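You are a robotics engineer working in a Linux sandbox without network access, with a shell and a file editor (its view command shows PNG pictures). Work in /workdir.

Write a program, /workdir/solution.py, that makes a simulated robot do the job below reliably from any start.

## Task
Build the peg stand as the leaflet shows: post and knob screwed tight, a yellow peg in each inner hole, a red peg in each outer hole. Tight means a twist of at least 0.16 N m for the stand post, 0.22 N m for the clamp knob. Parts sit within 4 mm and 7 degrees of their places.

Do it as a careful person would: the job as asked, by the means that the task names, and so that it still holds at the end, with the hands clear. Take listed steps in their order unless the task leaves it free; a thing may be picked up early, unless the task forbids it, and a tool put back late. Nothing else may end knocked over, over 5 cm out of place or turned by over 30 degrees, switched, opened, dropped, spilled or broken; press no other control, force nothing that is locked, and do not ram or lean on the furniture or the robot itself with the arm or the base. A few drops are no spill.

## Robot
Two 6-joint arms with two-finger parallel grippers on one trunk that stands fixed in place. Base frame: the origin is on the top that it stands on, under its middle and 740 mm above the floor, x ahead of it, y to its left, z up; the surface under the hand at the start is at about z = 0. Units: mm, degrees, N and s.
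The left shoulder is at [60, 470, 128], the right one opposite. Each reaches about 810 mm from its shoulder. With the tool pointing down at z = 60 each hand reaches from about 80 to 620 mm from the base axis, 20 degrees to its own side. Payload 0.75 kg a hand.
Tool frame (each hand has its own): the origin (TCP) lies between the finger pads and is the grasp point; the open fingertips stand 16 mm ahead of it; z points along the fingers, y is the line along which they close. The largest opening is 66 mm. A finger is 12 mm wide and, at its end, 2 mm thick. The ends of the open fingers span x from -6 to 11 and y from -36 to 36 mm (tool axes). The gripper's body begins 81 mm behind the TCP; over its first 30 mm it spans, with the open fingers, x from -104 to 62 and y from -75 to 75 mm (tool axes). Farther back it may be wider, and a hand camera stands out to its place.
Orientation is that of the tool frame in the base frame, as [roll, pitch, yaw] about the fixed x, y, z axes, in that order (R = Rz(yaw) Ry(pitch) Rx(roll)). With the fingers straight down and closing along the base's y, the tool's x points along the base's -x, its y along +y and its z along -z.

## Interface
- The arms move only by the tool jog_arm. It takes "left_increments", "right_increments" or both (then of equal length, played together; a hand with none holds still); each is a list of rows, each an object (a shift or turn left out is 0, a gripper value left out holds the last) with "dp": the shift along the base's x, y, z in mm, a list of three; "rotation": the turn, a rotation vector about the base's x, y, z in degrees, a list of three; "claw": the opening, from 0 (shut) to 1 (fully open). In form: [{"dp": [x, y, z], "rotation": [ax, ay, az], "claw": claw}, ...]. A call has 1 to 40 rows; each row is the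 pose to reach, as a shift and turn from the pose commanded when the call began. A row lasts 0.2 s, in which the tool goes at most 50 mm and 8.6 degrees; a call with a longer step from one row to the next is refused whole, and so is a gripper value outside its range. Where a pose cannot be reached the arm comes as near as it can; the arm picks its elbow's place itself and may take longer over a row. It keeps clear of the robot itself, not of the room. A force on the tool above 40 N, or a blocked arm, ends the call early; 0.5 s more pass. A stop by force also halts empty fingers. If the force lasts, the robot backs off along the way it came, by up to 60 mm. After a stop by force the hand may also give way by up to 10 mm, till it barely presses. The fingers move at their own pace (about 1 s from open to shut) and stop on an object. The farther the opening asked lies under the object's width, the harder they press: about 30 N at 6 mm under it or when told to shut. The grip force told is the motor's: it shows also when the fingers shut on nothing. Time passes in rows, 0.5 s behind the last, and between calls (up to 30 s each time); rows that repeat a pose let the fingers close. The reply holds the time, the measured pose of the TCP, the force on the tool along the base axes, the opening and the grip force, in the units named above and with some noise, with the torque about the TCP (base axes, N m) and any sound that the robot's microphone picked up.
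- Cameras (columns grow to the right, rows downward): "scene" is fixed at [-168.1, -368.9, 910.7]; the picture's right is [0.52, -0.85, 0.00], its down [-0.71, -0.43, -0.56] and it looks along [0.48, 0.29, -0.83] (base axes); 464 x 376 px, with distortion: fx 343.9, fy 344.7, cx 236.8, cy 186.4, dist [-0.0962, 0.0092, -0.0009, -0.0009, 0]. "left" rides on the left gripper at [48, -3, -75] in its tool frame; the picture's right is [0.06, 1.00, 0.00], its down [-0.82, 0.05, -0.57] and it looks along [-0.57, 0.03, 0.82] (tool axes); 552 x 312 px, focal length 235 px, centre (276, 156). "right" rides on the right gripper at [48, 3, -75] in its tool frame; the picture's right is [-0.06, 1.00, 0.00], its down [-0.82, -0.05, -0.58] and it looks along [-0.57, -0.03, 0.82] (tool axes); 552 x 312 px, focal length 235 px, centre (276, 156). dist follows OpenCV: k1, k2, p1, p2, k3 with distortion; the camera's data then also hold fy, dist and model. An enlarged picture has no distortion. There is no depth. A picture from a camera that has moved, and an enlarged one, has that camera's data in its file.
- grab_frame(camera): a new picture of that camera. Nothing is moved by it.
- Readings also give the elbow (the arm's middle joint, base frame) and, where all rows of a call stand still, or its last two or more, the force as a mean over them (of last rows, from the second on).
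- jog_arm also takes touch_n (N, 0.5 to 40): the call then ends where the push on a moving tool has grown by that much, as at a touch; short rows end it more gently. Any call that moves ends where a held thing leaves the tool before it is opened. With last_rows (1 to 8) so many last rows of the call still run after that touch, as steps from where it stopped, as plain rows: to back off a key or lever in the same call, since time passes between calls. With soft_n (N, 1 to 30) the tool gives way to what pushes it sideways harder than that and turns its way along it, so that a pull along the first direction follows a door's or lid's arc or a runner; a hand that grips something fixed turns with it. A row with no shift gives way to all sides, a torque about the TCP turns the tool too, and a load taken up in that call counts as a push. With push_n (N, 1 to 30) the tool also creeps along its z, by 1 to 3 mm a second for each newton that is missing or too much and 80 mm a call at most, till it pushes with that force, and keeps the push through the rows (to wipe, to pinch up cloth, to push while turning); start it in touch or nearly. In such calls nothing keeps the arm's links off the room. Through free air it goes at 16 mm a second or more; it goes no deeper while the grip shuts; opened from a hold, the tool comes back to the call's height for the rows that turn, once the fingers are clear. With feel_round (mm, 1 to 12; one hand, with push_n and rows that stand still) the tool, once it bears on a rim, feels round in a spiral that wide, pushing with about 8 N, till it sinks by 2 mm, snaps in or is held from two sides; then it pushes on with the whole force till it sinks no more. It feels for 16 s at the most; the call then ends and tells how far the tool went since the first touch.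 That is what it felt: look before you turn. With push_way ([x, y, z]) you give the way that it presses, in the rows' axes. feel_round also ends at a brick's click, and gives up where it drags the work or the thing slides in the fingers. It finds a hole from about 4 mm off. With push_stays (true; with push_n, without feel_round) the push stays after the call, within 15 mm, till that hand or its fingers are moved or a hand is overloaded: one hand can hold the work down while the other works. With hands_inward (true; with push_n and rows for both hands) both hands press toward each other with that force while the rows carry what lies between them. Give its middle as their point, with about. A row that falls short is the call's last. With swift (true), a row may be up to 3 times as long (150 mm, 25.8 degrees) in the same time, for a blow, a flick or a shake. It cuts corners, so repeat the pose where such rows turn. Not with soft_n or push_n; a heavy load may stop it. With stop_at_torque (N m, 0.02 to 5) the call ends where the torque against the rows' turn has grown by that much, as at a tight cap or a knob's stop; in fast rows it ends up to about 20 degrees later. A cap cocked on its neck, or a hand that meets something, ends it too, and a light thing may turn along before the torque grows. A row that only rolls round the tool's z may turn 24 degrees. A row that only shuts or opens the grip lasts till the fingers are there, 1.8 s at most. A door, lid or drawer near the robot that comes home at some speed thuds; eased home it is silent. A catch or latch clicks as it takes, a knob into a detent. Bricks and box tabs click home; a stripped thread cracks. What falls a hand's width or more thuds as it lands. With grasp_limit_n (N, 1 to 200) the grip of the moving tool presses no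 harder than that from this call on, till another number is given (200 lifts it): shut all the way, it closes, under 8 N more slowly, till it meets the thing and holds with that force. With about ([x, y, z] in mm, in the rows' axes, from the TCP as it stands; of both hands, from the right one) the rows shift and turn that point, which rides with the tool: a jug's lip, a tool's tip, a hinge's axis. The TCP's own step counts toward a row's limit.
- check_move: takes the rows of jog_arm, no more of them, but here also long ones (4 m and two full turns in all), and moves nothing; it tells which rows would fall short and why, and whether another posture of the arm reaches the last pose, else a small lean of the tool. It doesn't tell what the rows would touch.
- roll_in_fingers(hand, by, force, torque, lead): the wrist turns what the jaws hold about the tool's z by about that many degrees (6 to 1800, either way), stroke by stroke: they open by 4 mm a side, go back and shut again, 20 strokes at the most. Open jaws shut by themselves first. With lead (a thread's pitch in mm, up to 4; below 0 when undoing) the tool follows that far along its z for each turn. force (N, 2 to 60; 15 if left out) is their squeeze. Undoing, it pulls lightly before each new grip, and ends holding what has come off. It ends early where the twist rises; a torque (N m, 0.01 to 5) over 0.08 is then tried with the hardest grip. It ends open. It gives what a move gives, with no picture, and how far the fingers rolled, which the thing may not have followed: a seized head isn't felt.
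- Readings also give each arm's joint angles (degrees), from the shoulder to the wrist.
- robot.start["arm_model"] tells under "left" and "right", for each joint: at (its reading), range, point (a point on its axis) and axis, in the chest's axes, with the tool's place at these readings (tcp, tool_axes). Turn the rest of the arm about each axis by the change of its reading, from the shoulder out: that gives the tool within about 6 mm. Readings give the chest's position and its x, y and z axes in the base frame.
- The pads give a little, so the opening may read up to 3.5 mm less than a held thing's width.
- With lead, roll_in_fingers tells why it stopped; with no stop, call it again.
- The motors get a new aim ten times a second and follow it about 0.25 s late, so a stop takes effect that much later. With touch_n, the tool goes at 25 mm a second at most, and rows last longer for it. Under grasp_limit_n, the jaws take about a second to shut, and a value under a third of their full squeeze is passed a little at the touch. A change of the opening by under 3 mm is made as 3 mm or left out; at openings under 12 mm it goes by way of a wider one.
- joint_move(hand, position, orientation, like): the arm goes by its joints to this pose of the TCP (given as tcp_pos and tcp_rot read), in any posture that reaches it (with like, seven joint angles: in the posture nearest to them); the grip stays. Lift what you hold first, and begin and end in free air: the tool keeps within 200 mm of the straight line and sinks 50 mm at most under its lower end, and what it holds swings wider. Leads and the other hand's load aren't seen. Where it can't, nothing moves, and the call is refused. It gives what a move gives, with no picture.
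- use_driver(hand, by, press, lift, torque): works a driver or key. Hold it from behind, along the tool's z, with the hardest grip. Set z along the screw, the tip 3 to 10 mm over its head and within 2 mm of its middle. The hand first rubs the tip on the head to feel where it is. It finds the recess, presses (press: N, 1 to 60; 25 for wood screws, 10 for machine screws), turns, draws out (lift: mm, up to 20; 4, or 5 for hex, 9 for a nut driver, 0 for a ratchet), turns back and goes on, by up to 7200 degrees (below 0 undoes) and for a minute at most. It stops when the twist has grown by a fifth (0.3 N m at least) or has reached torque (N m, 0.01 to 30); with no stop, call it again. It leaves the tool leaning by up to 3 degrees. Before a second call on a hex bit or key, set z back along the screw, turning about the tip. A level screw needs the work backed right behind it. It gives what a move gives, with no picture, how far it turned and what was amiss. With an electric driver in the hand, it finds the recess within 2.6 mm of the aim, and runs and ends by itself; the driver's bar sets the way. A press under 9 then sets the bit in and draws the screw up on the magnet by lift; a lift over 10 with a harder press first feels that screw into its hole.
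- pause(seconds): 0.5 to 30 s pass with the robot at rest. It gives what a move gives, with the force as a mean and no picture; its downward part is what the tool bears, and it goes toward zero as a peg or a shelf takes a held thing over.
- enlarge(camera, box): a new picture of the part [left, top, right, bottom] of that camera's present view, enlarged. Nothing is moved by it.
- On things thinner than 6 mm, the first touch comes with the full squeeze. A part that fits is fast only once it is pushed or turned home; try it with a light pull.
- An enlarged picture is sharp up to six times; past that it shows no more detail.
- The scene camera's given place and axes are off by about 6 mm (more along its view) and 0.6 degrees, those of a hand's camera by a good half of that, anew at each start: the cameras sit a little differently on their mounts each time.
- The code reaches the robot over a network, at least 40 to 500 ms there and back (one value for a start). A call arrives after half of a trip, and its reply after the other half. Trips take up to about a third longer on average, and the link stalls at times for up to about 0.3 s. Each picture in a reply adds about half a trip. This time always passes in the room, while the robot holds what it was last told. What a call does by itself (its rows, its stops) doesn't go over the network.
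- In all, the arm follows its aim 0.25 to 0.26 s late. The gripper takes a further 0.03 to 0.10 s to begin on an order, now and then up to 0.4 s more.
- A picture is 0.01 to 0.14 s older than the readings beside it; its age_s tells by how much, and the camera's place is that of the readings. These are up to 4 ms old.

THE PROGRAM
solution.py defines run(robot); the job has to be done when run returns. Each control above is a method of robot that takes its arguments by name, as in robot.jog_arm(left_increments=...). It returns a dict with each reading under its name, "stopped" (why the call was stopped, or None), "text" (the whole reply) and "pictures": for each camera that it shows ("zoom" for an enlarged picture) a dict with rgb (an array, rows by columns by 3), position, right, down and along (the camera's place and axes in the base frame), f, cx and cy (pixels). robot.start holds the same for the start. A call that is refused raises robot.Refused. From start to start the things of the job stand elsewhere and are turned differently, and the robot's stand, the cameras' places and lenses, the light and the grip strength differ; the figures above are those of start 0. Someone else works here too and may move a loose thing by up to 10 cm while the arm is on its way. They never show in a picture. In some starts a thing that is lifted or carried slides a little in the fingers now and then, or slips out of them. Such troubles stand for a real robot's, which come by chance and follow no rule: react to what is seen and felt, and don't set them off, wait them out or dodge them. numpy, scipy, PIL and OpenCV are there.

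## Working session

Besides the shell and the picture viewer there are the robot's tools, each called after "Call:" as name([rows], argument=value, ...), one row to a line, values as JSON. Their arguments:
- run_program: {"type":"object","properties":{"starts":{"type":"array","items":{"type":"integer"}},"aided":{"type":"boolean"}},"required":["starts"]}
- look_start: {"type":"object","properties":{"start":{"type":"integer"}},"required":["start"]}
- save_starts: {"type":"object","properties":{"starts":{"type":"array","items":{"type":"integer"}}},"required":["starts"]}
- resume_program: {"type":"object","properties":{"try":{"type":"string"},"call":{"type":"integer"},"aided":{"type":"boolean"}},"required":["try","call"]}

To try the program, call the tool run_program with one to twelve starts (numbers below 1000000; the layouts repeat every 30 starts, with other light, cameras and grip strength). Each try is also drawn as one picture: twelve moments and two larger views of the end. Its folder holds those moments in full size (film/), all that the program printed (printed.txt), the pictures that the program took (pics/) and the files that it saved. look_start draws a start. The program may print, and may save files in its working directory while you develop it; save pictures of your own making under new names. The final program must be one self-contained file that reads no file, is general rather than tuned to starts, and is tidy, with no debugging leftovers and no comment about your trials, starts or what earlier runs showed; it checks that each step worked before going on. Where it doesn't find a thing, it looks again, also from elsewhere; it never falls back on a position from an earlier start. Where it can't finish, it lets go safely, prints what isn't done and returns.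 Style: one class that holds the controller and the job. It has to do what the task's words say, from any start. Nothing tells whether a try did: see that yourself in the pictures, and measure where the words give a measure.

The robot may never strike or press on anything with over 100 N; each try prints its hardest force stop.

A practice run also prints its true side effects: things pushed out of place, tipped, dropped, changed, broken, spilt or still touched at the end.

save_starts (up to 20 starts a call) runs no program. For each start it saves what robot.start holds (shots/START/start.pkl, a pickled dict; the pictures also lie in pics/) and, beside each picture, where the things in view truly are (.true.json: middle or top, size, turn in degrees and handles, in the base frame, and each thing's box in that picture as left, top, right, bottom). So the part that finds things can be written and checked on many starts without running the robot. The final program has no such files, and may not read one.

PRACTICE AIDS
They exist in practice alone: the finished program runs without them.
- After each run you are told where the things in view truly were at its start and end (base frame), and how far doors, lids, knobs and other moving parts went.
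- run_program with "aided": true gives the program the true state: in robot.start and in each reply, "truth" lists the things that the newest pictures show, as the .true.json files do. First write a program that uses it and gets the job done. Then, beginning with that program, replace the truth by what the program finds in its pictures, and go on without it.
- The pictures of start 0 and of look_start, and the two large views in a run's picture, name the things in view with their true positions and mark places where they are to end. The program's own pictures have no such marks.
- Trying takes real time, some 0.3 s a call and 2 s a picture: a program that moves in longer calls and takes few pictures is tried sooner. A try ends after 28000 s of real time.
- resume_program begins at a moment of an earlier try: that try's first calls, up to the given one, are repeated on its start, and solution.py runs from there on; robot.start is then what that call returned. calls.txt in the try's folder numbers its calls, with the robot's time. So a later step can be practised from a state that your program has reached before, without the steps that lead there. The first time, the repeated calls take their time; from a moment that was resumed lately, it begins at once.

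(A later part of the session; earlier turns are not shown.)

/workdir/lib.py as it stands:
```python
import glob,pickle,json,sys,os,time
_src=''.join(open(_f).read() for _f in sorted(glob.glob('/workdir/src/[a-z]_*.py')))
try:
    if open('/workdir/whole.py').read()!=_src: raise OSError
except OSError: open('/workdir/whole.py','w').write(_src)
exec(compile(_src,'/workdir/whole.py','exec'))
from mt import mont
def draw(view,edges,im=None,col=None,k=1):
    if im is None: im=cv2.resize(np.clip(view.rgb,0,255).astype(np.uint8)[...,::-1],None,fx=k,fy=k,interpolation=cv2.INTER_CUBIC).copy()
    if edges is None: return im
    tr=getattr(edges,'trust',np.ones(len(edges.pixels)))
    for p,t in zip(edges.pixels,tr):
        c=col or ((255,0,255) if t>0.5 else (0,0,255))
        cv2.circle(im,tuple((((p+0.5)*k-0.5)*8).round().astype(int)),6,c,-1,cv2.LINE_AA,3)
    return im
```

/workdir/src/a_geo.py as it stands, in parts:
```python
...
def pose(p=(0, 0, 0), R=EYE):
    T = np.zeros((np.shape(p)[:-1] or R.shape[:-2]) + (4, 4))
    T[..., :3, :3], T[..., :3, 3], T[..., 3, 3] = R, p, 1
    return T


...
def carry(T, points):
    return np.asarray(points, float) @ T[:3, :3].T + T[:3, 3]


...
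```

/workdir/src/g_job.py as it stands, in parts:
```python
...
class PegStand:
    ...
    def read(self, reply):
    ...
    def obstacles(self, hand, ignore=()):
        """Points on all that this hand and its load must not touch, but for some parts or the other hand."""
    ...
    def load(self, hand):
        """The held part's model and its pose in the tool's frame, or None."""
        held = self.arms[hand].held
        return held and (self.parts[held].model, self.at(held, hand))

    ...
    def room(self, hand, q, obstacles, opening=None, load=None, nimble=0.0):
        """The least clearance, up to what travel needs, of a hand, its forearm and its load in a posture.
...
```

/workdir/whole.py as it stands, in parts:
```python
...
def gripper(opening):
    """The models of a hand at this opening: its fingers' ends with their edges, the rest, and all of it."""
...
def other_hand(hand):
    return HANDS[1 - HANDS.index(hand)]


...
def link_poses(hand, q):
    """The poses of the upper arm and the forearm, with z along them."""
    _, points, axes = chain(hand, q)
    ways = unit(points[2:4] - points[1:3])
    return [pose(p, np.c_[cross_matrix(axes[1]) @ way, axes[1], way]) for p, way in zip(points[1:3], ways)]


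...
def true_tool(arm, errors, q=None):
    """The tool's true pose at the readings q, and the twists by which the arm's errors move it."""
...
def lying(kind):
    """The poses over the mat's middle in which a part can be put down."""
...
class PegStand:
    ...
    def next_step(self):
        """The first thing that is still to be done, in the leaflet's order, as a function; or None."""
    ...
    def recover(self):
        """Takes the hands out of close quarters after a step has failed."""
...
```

```bash
cd /workdir && cat src/k_stand.py devjob.py mock.py t11.py
```

```text
    # ------------------------------------------------------------ the foot and the screws

    def touch_foot(self, hand, bearings, force, shift=0 * Z):
        """Sets the shut fingers on the foot's floor, at one of the bearings from its middle, with room to shift."""
        self.park(other_hand(hand))
        axes = pointing(*np.mgrid[0:360:15, 25:56:10].reshape(2, -1) * DEG)
        tips = carry(pose(self.at("foot")[:3, 3]), np.c_[55 * np.cos(bearings), 55 * np.sin(bearings), np.full(len(bearings), 19)])
        tools = np.array([pose(tip - axes @ [2, 0, 16], axes) for tip in tips]).reshape(-1, 4, 4)
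        extra = awkwardness(reach(self.arms[hand], shifted(tools, shift))).min(-1) + 3 * tools[:, 2, 2] ** 2 * (norm(shift) == 0)
        stance = self.stances(hand, None, tools, [Record(T=pose(), opening=4)], 30.0, extra).best(0)
        if not stance:
            raise Trouble(f"the {hand} hand cannot get at the foot")
        contact = stance.frame[:3, 3] - self.at("foot")[:3, 3]
        self.set_jaws(hand, 66)
        self.travel(hand, stance.backed)
        self.see_foot(hand, 5)
        self.set_jaws(hand, 3)
        goal = pose(self.at("foot")[:3, 3] + contact, stance.frame[:3, :3])
        floor = carry(self.at("foot"), carry(inverse(self.at("foot")), carry(goal, [2, 0, 16])) * [1, 1, 0] + 15 * Z)
        goal = pose(floor - goal[:3, :3] @ [2, 0, 16], goal[:3, :3])
        self.glide(hand, shifted(goal, 8 * Z), pace=8)
        self.glide(hand, shifted(goal, -2 * Z), pace=2.5, push=-force * Z)

    def see_foot(self, hand, doubt_):
        self.steady()
        loosen(self.world, "foot", spread((doubt_, doubt_, doubt_ / 6), (doubt_ / 6, doubt_ / 6, 0)))
        if self.look(hand, "foot")["foot"] < FITS:
            self.lose_foot()

    def lose_foot(self):
        """Seeks the foot anew, with all that stands on it."""
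        stand = {name: self.parts.pop(name) for name in self.family("foot")}
        seated, self.seated, before = self.seated, {}, where(self.world, "foot", "mat")
        self.floor = 330.0 if seated else 0.0
        try:
            self.seek("foot", before[:2, 3])
            self.parts["foot"].T = self.parts["foot"].T @ spin(Z, bearing(before[:3, 0]) - bearing(self.parts["foot"].T[:3, 0]))
        finally:
            self.parts, self.seated, self.floor = {**stand, **self.parts}, seated, 0.0
        raise Trouble("the foot was not where it had been")

    def site(self, hand, distance):
        """The place on the mat to which the foot should go to be within a distance of a shoulder."""
        here = self.at("foot", "mat")[:3, 3]
        sites = np.array([(x, y, MAT_TOP) for x in range(-120, -39, 8) for y in range(-76, 109, 4)])
        own, other = (np.linalg.norm((carry(self.mat, sites) - SHOULDER[h])[:, :2], axis=1) for h in (hand, other_hand(hand)))
        cost = ((own - distance).clip(0) / 10) ** 2 + other / 200 + np.linalg.norm(sites - here, axis=1) / 300
        return sites[np.argmin(cost + ((-85 - sites[:, 0]).clip(0) / 30) ** 2)]

    def stands_near(self, hand, distance):
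        here, goal = self.at("foot", "mat")[:3, 3], self.site(hand, distance)
        near = norm((self.at("foot")[:3, 3] - SHOULDER[hand])[:2]) < distance + 10 and here[0] > -130
        return near or norm((goal - here)[:2]) < 10

    def slide_stand(self, hand, distance):
        """Clears the way, and draws the foot by its rim to within a distance of a shoulder."""
        goal = carry(self.mat, self.site(hand, distance))
        way = (goal - self.at("foot")[:3, 3]) * [1, 1, 0]
        swept = np.vstack([ring(r, 20, r, (goal - share * way)[:2]) for share in np.linspace(0, 1, 8) for r in (30, 60, 90)])
        for name in [name for name in self.parts if name not in self.family("foot")]:
            if clearance(self.parts[name].model.planes, carry(inverse(self.at(name)), swept)).min() < 5:
                stance = self.any_pick(name)
                self.pick(name, stance)
                return self.put_aside(stance.hand, [swept])
        self.touch_foot(hand, bearing(way) + np.array([0, -12, 12]) * DEG, 5, way)
        height = self.at(hand)[2, 3]
        for _ in range(6):
            way = (goal - self.at("foot")[:3, 3]) * [1, 1, 0]
            if norm(way) < 6:
                break
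            step = unit(way) * min(norm(way), 45)
            self.glide(hand, shifted(self.at(hand), step + min(0, height - self.at(hand)[2, 3]) * Z), pace=5, push=-5 * Z + 5 * unit(way))
            self.parts["foot"].T = shifted(self.parts["foot"].T, 0.8 * step @ self.mat[:3, :3])
            self.see_foot(hand, 3 + norm(step) / 6)
        self.glide(hand, shifted(self.at(hand), -4 * unit(way) + 25 * Z), pace=6)
        self.glide(hand, self.at(hand) @ pose(-30 * Z))
        self.set_jaws(hand, 66)
        self.see_foot(hand, 4)

    def put_aside(self, hand, keep_off=()):
        stance = next(self.setdowns(hand, keep_off), None)
        if stance is None:
            raise Trouble(f"no room to put the {self.arms[hand].held} down")
        self.put_down(stance)

    def screw(self, name):
        """Screws a part down from above, stroke by stroke, while the other hand holds the foot."""
        hand, helper, spec = "left", "right", SCREWS[name]
        arm, wide = self.arms[hand], spec.width + 12
        self.touch_foot(helper, bearing(SHOULDER[helper] - self.at("foot")[:3, 3]) + np.array([-30, 0, 30]) * DEG, 20)
        self.set_jaws(hand, wide)
        self.steady()

        def grip(above):
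            centre = carry(self.at(name), (spec.height + above) * Z)
            return pose(centre, shortest_turn(self.at(hand)[:3, 2], -self.at("foot")[:3, 2]) @ self.at(hand)[:3, :3])

        start = None
        for above, tilt in ((50, 0), (50, 8), (50, 16), (50, 24)):
            centre = carry(self.at(name), (spec.height + above) * Z)
            q = reach(arm, pose(centre, pointing(bearing(centre - SHOULDER[hand]), tilt * DEG)))[0]
            if awkwardness(q) < 2:
                start = np.r_[q[:5], -STROKE / 2]
                break
        if start is None:
            raise Trouble(f"the {name} is out of reach")
        self.travel(hand, start)
        self.look(hand, name)
        self.glide(hand, grip(20))
        sunk = 0.0
        for stroke in range(16):
            loosen(self.world, name, spread(0.5, (0.3, 0.3, 0)))
            self.look(hand, name)
            self.settle(hand, grip(0), 0.8, 3)
            self.set_jaws(hand, 0, 12)
            if abs(arm.opening - spec.width + 1) > 3.5:
                raise Trouble(f"the {name} is not rightly between the fingers")
            before = arm.q[5]
            reply = self.roll(hand, STROKE / 2 - before, 15 * DEG, push=-3 * Z, stop_at_torque=0.12)
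            note('stroke', stroke, (arm.q[5] - before) / DEG, self.F(hand), reply['stopped'], arm.opening)
            if reply["stopped"]:
                self.set_jaws(hand, 0)
                for k in range(4):
                    r = self.roll(hand, min(8 * DEG, 168 * DEG - arm.q[5]), 2 * DEG, push=-3 * Z)
                    note('  tighten', arm.q[5] / DEG, self.F(hand), r['stopped'], arm.opening)
                break
            self.set_jaws(hand, wide)
            self.roll(hand, -STROKE / 2 - arm.q[5], 22 * DEG)
            self.parts[name].T = self.parts[name].T @ pose(-(STROKE / (2 * math.pi)) * 1.0 * Z)
        self.set_jaws(hand, wide)
        self.glide(hand, shifted(self.at(hand), 25 * Z), pace=6)
        self.glide(helper, shifted(self.at(helper), 20 * Z), pace=6)
        self.glide(helper, self.at(helper) @ pose(-35 * Z))
        self.tight.add(name)
        self.park(hand)
        self.watch(helper, carry(self.at(name), SEATS[name].pivot))
        self.check_seat(helper, name)

    # ------------------------------------------------------------ the job

    def next_step(self):
        """The first thing that is still to be done, in the leaflet's order, as a function; or None."""
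        for name in PARTS:
            if name not in self.parts:
                return functools.partial(self.seek, name, self.lost.get(name, (0, 0)))
        holding = next((hand for hand in HANDS if self.arms[hand].held), None)
        for kind in SEATS:
            loose = any(PARTS[name] == kind and name not in self.seated for name in PARTS)
            if not loose and (kind not in SCREWS or kind in self.tight):
                continue
            if holding:
                fitting = PARTS[self.arms[holding].held] == kind
                return functools.partial(self.fit_part, kind) if fitting else functools.partial(self.put_aside, holding)
            side = ("right", 480) if SEATS[kind].on == "arm" else ("left", 438)
            if not self.stands_near(*side):
                return functools.partial(self.slide_stand, *side)
            return functools.partial(self.fit_part if loose else self.screw, kind)
        return None

    def recover(self):
        """Takes the hands out of close quarters after a step has failed."""
        for hand, arm in self.arms.items():
            if arm.held:
                self.set_jaws(hand, 0)
                if arm.opening < 6:
                    with contextlib.suppress(Trouble):
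                        self.lose(arm.held)
            if self.room(hand, arm.q, self.obstacles(hand), load=self.load(hand)) < 12:
                with contextlib.suppress(Trouble):
                    self.glide(hand, shifted(self.at(hand), 30 * Z) if arm.held else self.at(hand) @ pose(-40 * Z), pace=8)
"""development wrapper: logging and checkpoints"""
from lib import *
import traceback
np.set_printoptions(linewidth=200,suppress=True,precision=1)
KIND={'weighted foot':'foot','arm hub':'hub','clamp knob':'knob','red hanging peg':'red','yellow hanging peg':'yellow','peg arm':'arm','stand post':'post'}
class Tap:
    def __init__(s,robot,n=0): s.r=robot; s.n=n; s.start=robot.start; s.Refused=robot.Refused; s.t=0; s.truth=robot.start.get('truth'); s.last=None; pickle.dump(robot.start,open('start.pkl','wb')) if not hasattr(robot,'replay') else 0
    def __getattr__(s,name):
        if name.startswith('__'): raise AttributeError(name)
        def f(**k):
            s.n+=1
            try: r=getattr(s.r,name)(**k)
            except s.Refused as e: note('REFUSED',name,e); raise
            s.t=r.get('time_s',s.t); s.truth=r.get('truth',s.truth); s.last=r
            if name!='enlarge':
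                with open('calls.pkl','ab') as fh: pickle.dump((s.n,name,k,{a:b for a,b in r.items() if a not in('text','pictures','truth')}),fh)
            extra=[l for l in r['text'].split('\n') if not l.startswith(('stops so far','left_','right_','time_s','chest','left joints','right joints')) and name!='enlarge']
            if extra or r.get('stopped'): note('  <%s>'%name,r.get('stopped'),' | '.join(extra)[:300])
            return r
        return f
CUR=[None]; LOG=[]
def note(*a):
    if not LOG: LOG.append(open('log.txt','a'))
    t=CUR[0]; print('[%d %.0fs]'%(t.n,t.t) if t else '',*[round(x,2) if isinstance(x,float) else x for x in a],file=LOG[0],flush=True)
import lib; lib.note=note
def pr(T): return '%s %s'%(T[:3,3],Rotation.from_matrix(T[:3,:3]).as_euler('xyz',degrees=True))
def restore(s,f):
    s.__dict__.update(pickle.load(open(f,'rb')))
    for n,p in s.world.nodes.items():
        if n in PARTS: p.model=SHAPES[PARTS[n]]
class Dev(PegStand):
    def __init__(s,robot,state=None):
        tap=CUR[0]=Tap(robot)
        if state:
            restore(s,state); tap.n=s.n; s.robot=tap; getattr(lib,'upgrade',lambda s:0)(s); s.read(robot.start)
        else: super().__init__(tap)
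    def save(s,tag):
        s.n=s.robot.n; d={k:v for k,v in s.__dict__.items() if k!='robot' and not callable(v)}
        pickle.dump(d,open(f'ck_{tag}.pkl','wb')); note('checkpoint',tag,'call',s.n)
    def match(s,view,*a,**k):
        r=super().match(view,*a,**k); im=draw(view,None)
        os.makedirs('o',exist_ok=True)
        for x in view.sights: draw(view,x.edges,im)
        cv2.imwrite('o/%04d.jpg'%s.robot.n,im,[1,85])
        note('  see',view.camera[0],'f%d'%view.f,'chi %.0f'%view.surprise,' '.join('%s:%.0f'%(x.name.replace(' fingers','F').replace(' ','').replace('yellow','y').replace('red','r'),100*x.quality) for x in view.sights if x.edges.share>0.2 and x.name!='mat'),'mat',[int(100*x.quality) for x in view.sights if x.name=='mat' and len(x.edges.points)>25])
        return r
    def true(s,kind):
        return [(t['centre'],t['yaw'],t['tilt']) for t in s.robot.truth or [] if KIND.get(t['name'])==kind]
    def est(s,n):
        T=s.at(n); return '%s mid %s z %s yaw %.1f'%(n,carry(T,s.parts[n].model.middle),T[:3,2]/DEG,bearing(T[:3,0])/DEG)
    def err(s,h,T):
        A=s.at(h); return '%s %s'%(A[:3,3]-T[:3,3],turn_vector(A@inverse(T))/DEG)
    def F(s,h): return 'F %s M %s'%(s.arms[h].force,(s.arms[h].torque*100))
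    def lead(s,h,path,push=None,**k):
        a=s.arms[h]; before=(a.q.copy(),a.lag.copy(),a.touching,a.drag.copy()); r=super().lead(h,path,push,**k)
        with open('leads.pkl','ab') as fh: pickle.dump((s.robot.n,h,before,np.array(path),push,a.q.copy(),bool(r['stopped']),a.held),fh)
        return r
from rp import *
from devjob import restore,pr
import lib
cv2.setNumThreads(1); np.set_printoptions(precision=1)
def load(s,cls=PegStand):
    j=cls.__new__(cls); restore(j,f'/workdir/v/state{s}.pkl'); j.seated={}; j.floor=0.0; j.tight=set()
    for h,a in j.arms.items():
        a.opening=66; a.model=gripper(66); setq(j,h,nearest(a,pose(SHOULDER[h]*[1,1,0]+[220,0,300],pointing(0)),np.zeros(6)))
    return j
def setq(j,h,q):
    a=j.arms[h]; a.q=np.array(q); a.effects=joint_effects(h,a.q); a.residue=np.eye(4); a.told=chain(h,a.q)[0]
def footat(j,h,D,ymin=-80):
    c=[(x,y) for x in (-115,-100,-85) for y in range(ymin,111,5)]
    d=lambda p,h:norm((carry(j.mat,[*p,0])-SHOULDER[h])[:2])
    p=min(c,key=lambda p:(max(0,d(p,h)-D)/10)**2+d(p,other_hand(h))/200-p[0]/100); j.parts['foot'].T=pose([*p,8]); return p,round(d(p,'left')),round(d(p,'right'))
def seatit(j,n,so,S=np.eye(4)):
    j.parts[n].parent=so.on; j.parts[n].T=so.T@S; j.seated[n]=so
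def desc(j,p):
    t=angle_between(p.hold.T[:3,2],-Z)/DEG
    return '%s%.1f(t%.0f w%.0f)'%(p.hand[0],p.cost,t,p.hold.width)
from mock import *
import traceback
lib.note=lambda *a:0
class Mock(PegStand):
    def F(s,h): return ''
    def lead(s,h,path,push=None,**k):
        if np.abs(np.diff([s.arms[h].q,*path],axis=0))[:,:5].max()>25*DEG: s.out.append('JUMP')
        setq(s,h,path[-1]); s.t+=.2*len(path)+.9; s.k+=('stop_at_torque' in k)
        return {'stopped':'torque' if 'stop_at_torque' in k and s.k%4==0 else None}
    def swing(s,h,g): s.t+=1.5+np.abs(g-s.arms[h].q)@LEVERS/250; setq(s,h,g)
    def set_jaws(s,h,o,force=200):
        a=s.arms[h]; s.t+=1.5
        if o==0:
            P=carry(inverse(s.at(h)),np.vstack([carry(s.at(n),skin(p.model.solids,2) if norm(carry(s.at(n),p.model.middle)-s.at(h)[:3,3])<p.model.radius+10 else p.model.skin) for n,p in s.parts.items()]))
            P=P[(abs(P[:,0]-2)<5)&(P[:,2]<16)&(P[:,2]>-10)&(abs(P[:,1])<33)]; o=np.ptp(P[:,1])-1 if len(P) else 0
        a.opening=o; a.model=gripper(round(o*2)/2)
    def picture(s,*a,**k): s.t+=.4; s.pics+=1
    def match(s,*a,**k): return collections.defaultdict(lambda:.8)
    def pick(s,n,st): s.out.append('%s%s'%(n[0].upper(),desc(s,st))); super().pick(n,st)
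    def put_down(s,st): s.out.append('down'); super().put_down(st)
    def insert(s,st,so): s.out.append('>%.1f'%st.cost); super().insert(st,so)
    def slide_stand(s,*a): s.out.append('slide'); super().slide_stand(*a)
    def screw(s,n): s.out.append('screw'); s.k=0; super().screw(n)
for s in [int(a) for a in sys.argv[1:]]:
    if not os.path.exists(f'v/state{s}.pkl'): continue
    j=load(s,Mock); j.lost={}; j.out=[]; j.t=j.pics=j.k=0; t=time.time(); bad=0
    for n in PARTS:
        if n not in j.parts: j.parts[n]=put(j.world,n,'mat',pose([100,100,0])@lying('arm')[3],np.ones(6),SHAPES[PARTS[n]])
    for i in range(60):
        step=j.next_step()
        if not step or bad>2: break
        try: step()
        except Trouble as e:
            j.out.append('!!%s@%s'%(e,traceback.extract_tb(e.__traceback__)[-3].name)); bad+=1; j.recover()
    import re
    print(s,re.sub(r'[YRA][lr][01]\.\d\(t\d+ w[12]5\) >[01]\.\d','.',' '.join(j.out)).replace(' w25','').replace(' w22',''),'| sim %.0f pics %d cpu %.0f'%(j.t,j.pics,time.time()-t),flush=True)
```

```bash
cd /workdir && cat src/c_vision.py src/f_find.py | head -330
```

```text
# ---------------------------------------------------------------- pictures and edges

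def make_view(picture):
    R = np.c_[picture["right"], picture["down"], picture["along"]].astype(float)
    u, _, vt = np.linalg.svd(R)
    rgb = cv2.GaussianBlur(np.asarray(picture["rgb"], np.float32), (0, 0), 0.8)
    return Record(rgb=rgb, f=float(picture["f"]), centre=np.array([picture["cx"], picture["cy"]]) - 0.5,
                  size=np.array(rgb.shape[1::-1]), told=pose(picture["position"], u @ vt))


def project(view, points):
    """Pixels of points given in the camera's frame."""
    return points[..., :2] / np.maximum(points[..., 2:], 1e-3) * view.f + view.centre


def sight_lines(view, pixels):
    pixels = np.asarray(pixels, float)
    return np.concatenate([(pixels - view.centre) / view.f, np.ones(pixels.shape[:-1] + (1,))], -1)


def sample(image, pixels):
    flat = np.asarray(pixels, np.float32).reshape(len(pixels), -1, 2)
    values = cv2.remap(image, flat, None, cv2.INTER_LINEAR, borderMode=cv2.BORDER_REPLICATE)
    return values.reshape(pixels.shape[:-1] + image.shape[2:])


def contour_lines(model, eye):
    """Points and directions along the lines where the turned surfaces curve out of sight."""
    points, ways = [], []
    off_axis = math.hypot(eye[0], eye[1])
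    for (r0, z0), (r1, z1) in model.drums:
        radius = r0 + (r1 - r0) * (eye[2] - z0) / (z1 - z0)
        if abs(radius) >= off_axis:
            continue
        for side in (-1, 1):
            a = bearing(eye) + side * math.acos(radius / off_axis)
            p0, p1 = (np.array([r * math.cos(a), r * math.sin(a), z]) for r, z in ((r0, z0), (r1, z1)))
            count = max(1, int(norm(p1 - p0)))
            points.append(p0 + np.outer((np.arange(count) + 0.5) / count, p1 - p0))
            ways.append(np.tile(unit(p1 - p0), (count, 1)))
    return points, ways


def visible_edges(view, model, T, screens=(), most=260):
    """The edge points of a model at T (in the camera's frame) that no (planes, pose) of screens hides."""
    eye = inverse(T)[:3, 3]
    points, ways = contour_lines(model, eye)
    points, ways = np.vstack([model.points, *points]), np.vstack([model.ways, *ways])
    seen = carry(T, points)
    pixels = project(view, seen)
    along = project(view, seen + 0.1 * ways @ T[:3, :3].T) - pixels
    stretch = np.linalg.norm(along, axis=1) * 10
    keep = (seen[:, 2] > 15) & (pixels > 3).all(1) & (pixels < view.size - 4).all(1)
    keep &= stretch > 0.15 * view.f / np.maximum(seen[:, 2], 1)
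    length = np.cumsum(np.where(keep, stretch, 0))
    keep &= np.diff(length // max(2.5, length[-1] / (2 * most)), prepend=0) > 0
    index = np.flatnonzero(keep)
    if len(index):
        index = index[ray_entry(model.planes, eye, points[index], 0.25) > 1]
    normals = unit(along[index][:, ::-1] * [1, -1])
    whole = len(index)
    for planes, S in screens:
        if len(index):
            to_screen = inverse(S)
            free = ray_entry(planes, to_screen[:3, 3], carry(to_screen, seen[index]), -0.6) > 1 - 2.0 / seen[index, 2]
            index, normals = index[free], normals[free]
    if len(index) < 6:
        return None
    scale = view.f / seen[index, 2]
    aside = normals * np.maximum(1.5, 0.6 * scale)[:, None]
    covered = [np.isfinite(ray_entry(model.planes, eye, carry(inverse(T), sight_lines(view, pixels[index] + s * aside))))
               for s in (-1, 1)]
    normals[covered[1] & ~covered[0]] *= -1
    return Record(points=points[index], pixels=pixels[index], normals=normals, outer=covered[0] != covered[1],
                  scale=scale, share=len(index) / whole, tint=model.tint, slack=model.slack)


def edge_strength(edges, step, level):
    """How much a colour step across each edge point looks like the part's edge (0 to 1)."""
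    change = step / (level + 25)
    grey = change.mean(-1, keepdims=True)
    size = np.sqrt(grey[..., 0] ** 2 + 2 * ((change - grey) ** 2).sum(-1))
    shape_ = (-1,) + (1,) * (size.ndim - 1)
    wrong_way = edges.outer.reshape(shape_) & (change @ edges.tint > 0.15 * size)
    return size, size ** 2 / (size ** 2 + 0.05 ** 2) * np.where(wrong_way, 0.25, 1.0)


def trace_edges(view, edges, reach, slide=(0, 0)):
    """Looks across each edge point for up to three colour steps within reach (pixels)."""
    offsets = np.arange(-reach - 3, reach + 4)
    tangents = edges.normals[:, ::-1] * [1, -1]
    base = edges.pixels + slide
    grid = (base[:, None, None] + offsets[:, None, None] * edges.normals[:, None, None]
            + np.array([-1.5, 0, 1.5])[:, None] * tangents[:, None, None])
    line = sample(view.rgb, grid).mean(2)
    step = line[:, 2:] - line[:, :-2]
    size, strength = edge_strength(edges, step, ndimage.uniform_filter1d(line, 7, axis=1)[:, 1:-1])
    raw = np.linalg.norm(step, axis=-1)
    left, mid, right = raw[:, :-2], raw[:, 1:-1], raw[:, 2:]
    place = offsets[2:-2] + np.clip(0.5 * (left - right) / np.minimum(left - 2 * mid + right, -1e-6), -0.6, 0.6)
    strength = np.where((mid >= left) & (mid > right), strength[:, 1:-1], 0)
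    best = np.argsort(-strength * (1 + size[:, 1:-1]) / (1 + (place / reach) ** 2), axis=1)[:, :3]
    edges.found = (base * edges.normals).sum(1)[:, None] + np.take_along_axis(place, best, 1)
    edges.weight = np.take_along_axis(strength, best, 1)


def best_slide(view, edge_sets, covariance):
    """The shift in the picture, within its likely range, at which the edges fit best."""
    reach = np.clip(3 * np.sqrt(np.diag(covariance)), 3, 70)
    stride = max(1.0, reach.max() / 20)
    shifts = np.stack(np.meshgrid(*(np.arange(-r, r + 0.1, stride) for r in reach)), -1).reshape(-1, 2)
    soft = cv2.GaussianBlur(view.rgb, (0, 0), 0.6 * stride + 0.4)
    score, count = 0, 0
    for edges in edge_sets:
        every = slice(None, None, 1 + len(edges.pixels) * len(edge_sets) // 160)
        few = Record(outer=edges.outer[every], tint=edges.tint)
        grid = edges.pixels[every, None] + shifts
        aside = edges.normals[every, None] * (0.7 * stride + 0.8)
        beyond, within = sample(soft, grid + aside), sample(soft, grid - aside)
        size = edge_strength(few, beyond - within, (beyond + within) / 2)
        gain = size[1] * size[0] / (size[0] + 0.12) * np.where(few.outer, 1.0, 0.6)[:, None]
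        score, count = score + gain.sum(0), count + len(gain)
    distance = np.einsum("ni,ij,nj->n", shifts, np.linalg.inv(covariance + np.eye(2)), shifts)
    return shifts[np.argmax(score / count * np.exp(-distance / 60))]


def edge_equations(view, edges, T, blur):
    """Normal equations for a small motion of the part in the camera's frame, and the share of edges that fit."""
    seen = carry(T, edges.points)
    miss = edges.found - (project(view, seen) * edges.normals).sum(1)[:, None]
    width = np.hypot(blur, 0.2 * edges.scale)
    odds = edges.weight * np.exp(-0.5 * (miss / width[:, None]) ** 2)
    trust = odds.sum(1) / (odds.sum(1) + 0.12)
    miss = (odds * miss).sum(1) / (odds.sum(1) + 1e-9)
    push = np.c_[edges.normals, -(edges.normals * seen[:, :2]).sum(1) / seen[:, 2]] * (view.f / seen[:, 2:])
    rows = np.c_[push, np.cross(seen, push)]
    weight = trust * min(0.5, 16 / len(miss)) / ((0.5 * blur) ** 2 + (edges.slack * edges.scale) ** 2)
    edges.trust, edges.miss = trust, miss
    return (rows.T * weight) @ rows, rows.T @ (weight * miss), float(trust.mean())


# ---------------------------------------------------------------- finding things in pictures

def grid_on(view, frame, half, step):
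    """The pixels of a grid of points in the x-y plane of a frame that is given in the camera's."""
    x, y = np.meshgrid(*(np.arange(-h, h + 0.1, step) for h in half), indexing="ij")
    return project(view, carry(frame, np.stack([x, y, 0 * x], -1)))


def fill_outline(image, points, value=1.0):
    cv2.fillConvexPoly(image, cv2.convexHull((points * 8).round().astype(np.int32)), value, cv2.LINE_8, 3)


def local_contrast(image, valid, radius):
    """An image less its mean round each point, taken over the valid points only."""
    blur = functools.partial(cv2.GaussianBlur, ksize=(0, 0), sigmaX=radius)
    return (image - blur(image * valid) / (blur(valid) + 1e-4)) * valid


def find_mat(view, C, guess, reach, turns):
    """The pose, near the guess, at which the mat's outline and fittings best match the greenness of a picture."""
    green = np.log((view.rgb[..., 1] + 20) / (view.rgb[..., 0] + 20))
    step, half, best = 5.0, MAT_SIZE + 40, (-np.inf, guess)
    for yaw in turns:
        M = guess @ spin(Z, yaw)
        pixels = grid_on(view, inverse(C) @ shifted(M, MAT_TOP * Z), half + reach, step)
        valid = ((pixels > 0) & (pixels < view.size - 1)).all(-1) * (sample(view.rgb, pixels).max(-1) > 45).astype(np.float32)
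        seen = local_contrast(sample(green, pixels), valid, 5).clip(-0.1, 0.1)
        eye = carry(inverse(M), C[:3, 3])
        expected = np.zeros((2 * half / step).astype(int) + 1, np.float32)
        for model in (MAT, *RAILS, *RACKS):
            cast = eye + (model.corners - eye) * (MAT_TOP - eye[2]) / (model.corners[:, 2:] - eye[2])
            fill_outline(expected, (cast[:, 1::-1] + half[::-1]) / step, 1.0 if model is MAT else -0.5)
        score = cv2.matchTemplate(seen, local_contrast(expected, np.ones_like(expected), 5), cv2.TM_CCORR)
        cell = np.unravel_index(score.argmax(), score.shape)
        if score[cell] > best[0]:
            best = score[cell], M @ pose([*(np.array(cell) * step - reach), 0])
    return best[1]


STEP, FIELD = 3.0, np.array([390.0, 600.0])  # the grid on which parts are sought, in the mat's frame
COLOURS = ("white", "green", "red", "yellow")
COLOUR = {"foot": "green", "post": "white", "hub": "green", "knob": "green", "red": "red", "yellow": "yellow", "arm": "white"}
LYING, OVER = hinge(Y, 90 * DEG), hinge(X, 180 * DEG)
# The ways in which each part can rest: its axes, the height at which its outline is, and its period in degrees.
RESTS = {"foot": [(EYE, 24, 1)], "post": [(LYING, 21, 360), (EYE, 207, 1)],
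         "hub": [(EYE, 24, 90), (OVER, 34, 90), (LYING @ hinge(Z, 45 * DEG), 34, 360)],
         "knob": [(EYE, 16, 1), (OVER, 26, 1), (hinge(Y, 115 * DEG), 26, 360)],
         "arm": [(hinge(X, k * DEG), 28, 360) for k in (0, 45, 90, 180, -90, -45)],
         **{colour: [(EYE, 76, 1), (hinge(Y, 85 * DEG), 17, 360)] for colour in ("red", "yellow")}}


def colour_maps(view):
    """How strongly (0 to 1) each pixel has each of the parts' colours, and which pixels show the table's top."""
    free = np.ones(view.rgb.shape[:2], np.float32)
    for model, place in [(LEAFLET, pose()), *(screen[1:] for screen in view.robot)]:
        for solid in model.solids:
            seen = carry(inverse(view.pose) @ place, solid)
            if (seen[:, 2] > 20).sum() > 2:
                fill_outline(free, project(view, np.maximum(seen, [-np.inf, -np.inf, 5])), 0.0)
    free = cv2.erode(free, np.ones((7, 7)), borderValue=0)
    logs = np.log(view.rgb + 12)
    on_mat = grid_on(view, inverse(view.pose) @ pose(MAT_TOP * Z), MAT_SIZE, 10.0)
    on_mat = sample(logs, on_mat)[sample(free, on_mat) > 0.9]
    plain = np.median(on_mat, 0) if len(on_mat) > 100 else np.median(logs[free > 0], 0) - [0.6, 0.35, 0.25]
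    r, g, b = np.moveaxis(logs - plain, -1, 0)
    maps = (b + 0.4) / 1.4, (g - np.maximum(r, b) - 0.06) / 0.2, (r - g - 0.75) / 0.35, (g + r / 2 - b - 0.6) / 0.7
    view.colours, view.free = dict(zip(COLOURS, np.float32(maps).clip(0, 1))), free


def mosaic(views, colour, level, known):
    """A colour's contrast as seen from above on a level, with the known parts left out."""
    total, weight = 0, 1e-4
    x, y = np.meshgrid(*(np.arange(-h, h + 0.1, STEP, np.float32) for h in FIELD), indexing="ij")
    for view in views:
        pixels = grid_on(view, inverse(view.pose) @ pose(level * Z), FIELD, STEP)
        ex, ey, ez = view.pose[:3, 3] - level * Z
        free = view.free.copy()
        for model, T in known:
            for solid in model.solids:
                fill_outline(free, project(view, carry(inverse(view.pose) @ T, solid)), 0.0)
        share = sample(cv2.erode(free, np.ones((5, 5))), pixels) * (ez ** 2 / (ez ** 2 + (x - ex) ** 2 + (y - ey) ** 2)) ** 3
        total, weight = total + share * sample(view.colours[colour], pixels), weight + share
    valid = np.float32(weight > 2e-3)
    return local_contrast(np.float32(total / weight), valid, 25) * (1.6 if colour == "white" else 1.0)


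@functools.lru_cache(maxsize=None)
def templates(kind, rest):
    """For one way of lying: the part's turns, and for each what its outline from above adds and takes."""
    R, _, period = RESTS[kind][rest]
    wide = body([solid for solid in SHAPES[kind].solids if np.ptp(solid, axis=0)[:2].max() > 8])
    size, found = 2 * int(np.linalg.norm((wide.corners - wide.middle) @ R[:2].T, axis=1).max() / STEP) + 9, []
    for yaw in np.arange(0, period, min(15, 450 / wide.radius)) * DEG:
        T = pose(R=hinge(Z, yaw) @ R) @ pose(-wide.middle)
        inside = np.zeros((size, size), np.float32)
        for solid in wide.solids:
            fill_outline(inside, carry(T, solid)[:, 1::-1] / STEP + size // 2)
        inside = cv2.erode(inside, np.ones((2, 2)))
        band = cv2.dilate(inside, np.ones((7, 7))) - cv2.dilate(inside, np.ones((3, 3)))
        found.append((T, inside / inside.sum() - band / band.sum()))
    return found


def height_under(points, supports):
    """The height of the highest of the supports, or else of the table, under each point."""
    eye, heights = np.r_[points.mean(0)[:2], 2e4], np.zeros(len(points))
    for model, T in supports:
        share = ray_entry(model.planes, carry(inverse(T), eye), carry(inverse(T), points * [1, 1, 0]))
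        heights = np.maximum(heights, eye[2] * (1 - share))
    return heights


def lay_down(model, T, known):
    """The pose in which a part comes to rest when it is let down from T."""
    middle, points = carry(T, model.middle), carry(T, model.skin)
    supports = [(m, pose()) for m in (MAT, *RAILS)] + [other for other in known if 0 < height_under(middle[None], [other]) < 60]
    slopes = np.c_[np.ones(len(points)), points[:, :2] - middle[:2]]
    rise, dx, dy = linprog([1, 0, 0], -slopes, points[:, 2] - height_under(points, supports),
                           bounds=[(None, None), *[(-0.25, 0.25)] * 2]).x
    return pose(middle + rise * Z, turn([dy, -dx, 0])) @ pose(-middle) @ T


def test_pose(views, kind, T, sd, known):
    """Fits a part to the pictures from a guess of its pose, and marks the fit from 0 to 1."""
    model, world, sights = SHAPES[kind], Record(nodes={}, cov=np.zeros((0, 0))), []
    part = put(world, "part", None, T, np.zeros(6), model)
    loosen(world, "part", sd)
    for i, stored in enumerate(views):
        view = Record(**{**vars(stored), "camera": i, "screens": stored.robot + [(None, *other) for other in known]})
        put(world, i, None, view.pose, spread(1.0, 0.05))
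        sight = sighting(view, "part", model)
        find_edges(world, sight, None, {})
        if sight.edges is not None and sight.edges.share > 0.25:
            sights.append(sight)
    sights = sorted(sights, key=lambda s: -len(s.edges.points) * s.edges.share)[:5]
    delta, cov, surprise = fit(world, sights, least=0.3)
    absorb(world, delta, cov)
    fitting, count, coloured, outer = 0.0, 15, 0, 8
    for edges, view in [(s.edges, s.view) for s in sights if s.edges is not None]:
        aside = edges.normals * (1.5 + 1.5 * edges.scale[:, None])
        inside, outside = (sample(view.colours[COLOUR[kind]], (edges.pixels + s * aside)[:, None]) for s in (-1, 1))
        fitting, count = fitting + edges.trust.sum(), count + len(edges.trust)
        coloured, outer = coloured + ((inside - outside)[edges.outer] > 0.08).sum(), outer + edges.outer.sum()
    return Record(mark=min(fitting / count - surprise / 1000, coloured / outer + 0.1), T=part.T, cov=world.cov[part.at, part.at])


def find_part(views, kind, known, least):
    """The best fit (in the mat's frame) of one more part of a kind beside the known ones, or None."""
    model, guesses = SHAPES[kind], []
    alike = [other for other in known if (other[0].tint == model.tint).all()]
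    known = known + [(m, pose()) for m in (*RAILS, *RACKS, LEAFLET)]
    maps = {level: mosaic(views, COLOUR[kind], level, alike) for _, level, _ in RESTS[kind]}
    for rest, (_, level, _) in enumerate(RESTS[kind]):
        for T, template in templates(kind, rest):
            score = cv2.filter2D(maps[level], -1, template, borderType=cv2.BORDER_CONSTANT)
            for _ in range(3):
                cell = np.unravel_index(score.argmax(), score.shape)
                place = np.r_[np.array(cell) * STEP - FIELD, 0]
                guesses.append(Record(score=score[cell], rest=rest, T=shifted(T, place), place=place, upright=level > 50))
                cv2.circle(score, (int(cell[1]), int(cell[0])), 8, -1.0, -1)
    guesses = sorted((g for g in guesses if g.score > 0.12), key=lambda g: -g.score)
    for _ in range(6):
        if not guesses:
            break
        first, tried, fits = guesses[0], [], []
        for g in [g for g in guesses if norm(g.place - first.place) < 25 and g.score > 0.9 * first.score - 0.12]:
            if all(g.rest != other.rest or gap_between(g.T, other.T)[1] > 100 * DEG for other in tried):
                tried.append(g)
                T = shifted(g.T, (MAT_TOP - carry(g.T, model.corners)[:, 2].min()) * Z) if g.upright else lay_down(model, g.T, known)
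                fits.append(test_pose(views, kind, T, spread((5, 5, 1), 0.7) if g.upright else spread((4, 4, 5), (5, 5, 4)), known))
        best = max(fits, key=lambda found: found.mark)
        if best.mark > least:
            return best
        guesses = [g for g in guesses if norm(g.place - first.place) >= 25]
    return None
```

```bash
cd /workdir && export OMP_NUM_THREADS=1 && cat > t12.py <<'E'
import sys
args=sys.argv[1:]; sys.argv=sys.argv[:1]
exec(open('t11.py').read().split('for s in [int(a)')[0])
class M2(Mock):
    def travel(s,h,g):
        try: super().travel(h,g)
        except Trouble:
            a=s.arms[h]; o=s.obstacles(h); l=s.load(h)
            print('  FAIL',h,traceback.extract_stack()[-2].name,traceback.extract_stack()[-3].name,a.q/DEG,g/DEG,'rooms %.0f %.0f'%(s.room(h,a.q,o,load=l),s.room(h,g,o,load=l)),'other',s.arms[other_hand(h)].q/DEG, 'held',a.held)
            raise
for s in map(int,args):
    j=load(s,M2); j.lost={}; j.out=[]; j.t=j.pics=j.k=0; bad=0
    for i in range(60):
        step=j.next_step()
        if not step or bad>0: break
        try: step()
        except Trouble as e: print(s,e); bad+=1; j.recover()
E
(python t12.py 2 3 5 6 8 14 > v/a.txt & python t12.py 15 16 18 20 21 22 23 > v/b.txt; wait; cat v/a.txt v/b.txt)
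```

```text
  FAIL right touch_foot screw [63.9 22.5 45.8  9.8 74.4 -5.7] [ 85.2  41.7  73.6 -52.4  75.8 110.8] rooms 22 12 other [  9.3 -25.  100.9  -2.4 103.8   7.2] held None
2 no free way for the right hand
  FAIL right pick pick [  44.    31.4   85.7   38.1   91.1 -127. ] [119.7 -10.1 138.7 -33.4  90.8 148.1] rooms 5 22 other [  4.8 -23.4  99.2   6.8 104.    6.9] held None
3 no free way for the right hand
  FAIL left insert insert [-37.   24.4  81.9 -12.1  66.8  62.9] [-66.6  10.8  63.    0.4  85.9  -3.7] rooms 11 10 other [ -9.7 -23.4 100.    1.3 105.4  -6.4] held arm 3
5 no free way for the left hand
  FAIL left insert insert [-43.6  52.3  46.8 -74.1  83.3  96.2] [-90.1 -28.3 116.6  63.7  59.7 -77.2] rooms 10 22 other [  7.9 -26.6  93.5   0.8 113.2  12.1] held red 2
6 no free way for the left hand
  FAIL right touch_foot slide_stand [  47.5   20.7   61.3   56.6   79.5 -105.5] [  48.2   44.7   61.9   45.5   86.3 -111.7] rooms 22 10 other [  8.7 -24.4 101.9   1.2 104.4  10.9] held None
8 no free way for the right hand
  FAIL right touch_foot screw [67.7 13.3 65.4 -2.5 49.7  7.4] [ 85.8  41.9  72.  -56.3  71.6 111.3] rooms 22 13 other [  7.3 -24.  100.2   3.9 104.8   6.6] held None
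14 no free way for the right hand
  FAIL right touch_foot screw [ 63.6  13.7  65.9   8.1  53.5 -11.4] [ 86.2  43.1  71.6 -58.7  76.1 109.5] rooms 22 14 other [  7.8 -24.5 100.5   1.6 105.3   9.4] held None
15 no free way for the right handTraceback (most recent call last):
  File "/workdir/t12.py", line 16, in <module>
    try: step()
         ~~~~^^
  File "/workdir/whole.py", line 1420, in seek
    views.append(self.look_down(hand, spot))
                 ~~~~~~~~~~~~~~^^^^^^^^^^^^
  File "/workdir/whole.py", line 1355, in look_down
    self.orient(wide, 90, 9)
    ~~~~~~~~~~~^^^^^^^^^^^^^
  File "/workdir/whole.py", line 1284, in orient
    (C, G_camera), (M, G_mat) = locate(self.world, view.camera), locate(self.world, "mat")
                                                   ^^^^^^^^^^^
AttributeError: 'NoneType' object has no attribute 'camera'
```

```bash
cd /workdir && export OMP_NUM_THREADS=1 && cat > t12.py <<'E'
import sys
args=sys.argv[1:]; sys.argv=sys.argv[:1]
exec(open('t11.py').read().split('for s in [int(a)')[0])
def why(s,h,q,o,l):
    arm=s.arms[h]; T, forearm = true_tool(arm, arm.errors, q)[0], link_poses(h, q)[1]
    model = gripper(2 * round(arm.opening / 2))
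    ends = np.abs(carry(inverse(s.mat), [forearm[:3, 3], carry(T, -105 * Z), T[:3, 3]])); ends[0,0]=0
    r='wall %.0f ends %.0f bulk %.0f fore %.0f'%((TABLE_SIZE - ends[:, :2] - [[ELBOW_RADIUS], [110], [40]]).min(),s.gap(model.ends,T,o,40),s.gap(model.bulk,T,o,40),s.gap(FOREARM_BODY,forearm,o,40))
    if l: r+=' load %.0f'%s.gap(l[0],T@l[1],o,40)
    return r+' tcp %s z %s'%(carry(inverse(s.mat),T[:3,3]),T[:3,2])
class M2(Mock):
    def travel(s,h,g):
        try: super().travel(h,g)
        except Trouble:
            a=s.arms[h]; o=s.obstacles(h); l=s.load(h)
            print('  FAIL',h,traceback.extract_stack()[-2].name,traceback.extract_stack()[-3].name,a.q/DEG,g/DEG,'held',a.held,a.opening,'foot',s.at('foot','mat')[:3,3])
            for sh in (0,.5,.7,.8,.9,1): print('      ',sh,why(s,h,a.q+sh*(g-a.q),o,l))
            raise
for s in map(int,args):
    j=load(s,M2); j.lost={}; j.out=[]; j.t=j.pics=j.k=0; bad=0
    for n in PARTS:
        if n not in j.parts: j.parts[n]=put(j.world,n,'mat',pose([100,100,0])@lying('arm')[3],np.ones(6),SHAPES[PARTS[n]])
    for i in range(60):
        step=j.next_step()
        if not step or bad>0: break
        try: step()
        except Trouble as e: print(s,e); bad+=1; j.recover()
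E
(python t12.py 2 3 5  > v/a.txt & python t12.py 6 8 16  > v/b.txt; wait; cat v/a.txt v/b.txt)
```

```text
  FAIL right touch_foot screw [63.9 22.5 45.8  9.8 74.4 -5.7] [ 85.2  41.7  73.6 -52.4  75.8 110.8] held None 66 foot [-97.5 107.1   7.6]
       0 wall 163 ends 34 bulk 40 fore 40 tcp [-114.    69.8  338.9] z [ 0.2  0.6 -0.8]
       0.5 wall 128 ends 14 bulk -27 fore 40 tcp [-120.7   66.   169.5] z [ 0.5  0.2 -0.9]
       0.7 wall 105 ends 15 bulk -34 fore -10 tcp [-128.7   58.8  122. ] z [ 0.6  0.  -0.8]
       0.8 wall 93 ends 16 bulk -12 fore -11 tcp [-133.9   55.9  102.3] z [ 0.7  0.  -0.7]
       0.9 wall 80 ends 19 bulk 1 fore -1 tcp [-140.2   54.    84.7] z [ 0.8 -0.  -0.6]
       1 wall 66 ends 20 bulk 12 fore 23 tcp [-147.8   53.3   68.9] z [ 0.8 -0.  -0.6]
2 no free way for the right hand
  FAIL right pick pick [  44.    31.4   85.7   38.1   91.1 -127. ] [119.7 -10.1 138.7 -33.4  90.8 148.1] held None 41.0 foot [-87.8 -34.7   5.3]
       0 wall 270 ends 27 bulk 5 fore 27 tcp [ -44.1 -108.5   75.8] z [-0.7  0.2 -0.7]
       0.5 wall 110 ends 17 bulk -23 fore 7 tcp [-188.3 -258.3   79.8] z [-0.1 -0.5 -0.8]
       0.7 wall 69 ends 28 bulk 40 fore 40 tcp [-189.1 -307.9   91.2] z [ 0.3 -0.5 -0.8]
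       0.8 wall 58 ends 29 bulk 40 fore 40 tcp [-183.4 -324.3   98.5] z [ 0.5 -0.5 -0.8]
       0.9 wall 52 ends 31 bulk 40 fore 40 tcp [-176.3 -334.6  106.5] z [ 0.6 -0.3 -0.7]
       1 wall 50 ends 33 bulk 38 fore 40 tcp [-169.9 -339.2  114.9] z [ 0.7 -0.2 -0.6]
3 no free way for the right hand
  FAIL left insert insert [-37.   24.4  81.9 -12.1  66.8  62.9] [-66.6  10.8  63.    0.4  85.9  -3.7] held arm 3 13.800047526275193 foot [-83.4  28.2   7.7]
       0 wall 195 ends 40 bulk 11 fore 40 load 40 tcp [105.  120.   96.6] z [-0.  -0.2 -1. ]
       0.5 wall 277 ends 13 bulk -9 fore 40 load 40 tcp [ 32.9  40.6 202.1] z [ 0.1 -0.2 -1. ]
       0.7 wall 282 ends 10 bulk 9 fore 40 load 15 tcp [ -4.1  19.5 244.9] z [ 0.1 -0.2 -1. ]
       0.8 wall 260 ends 17 bulk 17 fore 40 load 13 tcp [-23.9  11.7 266.2] z [ 0.1 -0.3 -1. ]
       0.9 wall 238 ends 13 bulk 36 fore 40 load 7 tcp [-44.1   5.8 287.4] z [ 0.2 -0.3 -0.9]
       1 wall 216 ends 28 bulk 40 fore 40 load 10 tcp [-64.8   1.8 308.4] z [ 0.2 -0.3 -0.9]
5 no free way for the left hand
  FAIL left insert insert [-43.6  52.3  46.8 -74.1  83.3  96.2] [-90.1 -28.3 116.6  63.7  59.7 -77.2] held red 2 23.6922139769934 foot [-118.7  -74.3    8.4]
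       0 wall 284 ends 40 bulk 13 fore 10 load 14 tcp [ -53.8 -183.2  137.4] z [-0.6 -0.7 -0.3]
       0.5 wall 137 ends -9 bulk -18 fore 40 load 7 tcp [-158.8  -72.2  187.9] z [ 0.1 -0.3 -1. ]
       0.7 wall 96 ends -8 bulk -2 fore 40 load -3 tcp [-158.2  -18.6  248.4] z [ 0.5 -0.3 -0.8]
       0.8 wall 80 ends -1 bulk 28 fore 40 load -6 tcp [-158.6    5.3  284.7] z [ 0.6 -0.4 -0.7]
       0.9 wall 66 ends 15 bulk 40 fore 40 load -5 tcp [-162.4   27.9  322.3] z [ 0.7 -0.4 -0.5]
       1 wall 54 ends 40 bulk 40 fore 40 load 22 tcp [-171.2   50.2  358.9] z [ 0.8 -0.6 -0.3]
6 no free way for the left hand
  FAIL right touch_foot slide_stand [  47.5   20.7   61.3   56.6   79.5 -105.5] [  48.2   44.7   61.9   45.5   86.3 -111.7] held None 66 foot [-89.3  50.8   5.1]
       0 wall 242 ends 28 bulk 40 fore 40 tcp [-71.7 -17.6 326.2] z [-0.4  0.7 -0.5]
       0.5 wall 280 ends 13 bulk -13 fore 40 tcp [-55.7 -10.7 198.9] z [-0.5  0.6 -0.7]
       0.7 wall 293 ends 36 bulk -25 fore 40 tcp [-54.5 -14.7 148.8] z [-0.6  0.5 -0.7]
       0.8 wall 295 ends 40 bulk -23 fore 40 tcp [-55.  -18.1 124.1] z [-0.6  0.4 -0.7]
       0.9 wall 294 ends 40 bulk -6 fore 40 tcp [-56.1 -22.3  99.7] z [-0.6  0.4 -0.7]
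       1 wall 294 ends 25 bulk 10 fore 40 tcp [-57.9 -27.5  75.7] z [-0.6  0.4 -0.7]
8 no free way for the right hand
  FAIL left pick pick [  7.8 -23.7 100.9   2.3 104.7   6.2] [-87.3  43.8  82.7 -60.6 -88.1 151.7] held None 36.0 foot [-90.1  45.4   7.5]
       0 wall 124 ends 40 bulk 40 fore 40 tcp [-115.5  446.5  300. ] z [-0.  0. -1.]
       0.5 wall 242 ends 40 bulk -6 fore 40 tcp [127.7  34.1 298.8] z [ 0.7 -0.7 -0.3]
       0.7 wall 292 ends 27 bulk -30 fore -23 tcp [ 77.1 -87.7 282.3] z [ 0.8 -0.6  0. ]
       0.8 wall 238 ends -4 bulk -12 fore -27 tcp [  28.3 -120.3  260.4] z [ 0.8 -0.5  0.2]
       0.9 wall 172 ends -4 bulk 6 fore 4 tcp [ -34.6 -132.8  231.7] z [ 0.9 -0.4  0.3]
       1 wall 95 ends 11 bulk 16 fore 11 tcp [-110.2 -125.1  199.9] z [ 0.9 -0.2  0.4]
16 no free way for the left hand
```

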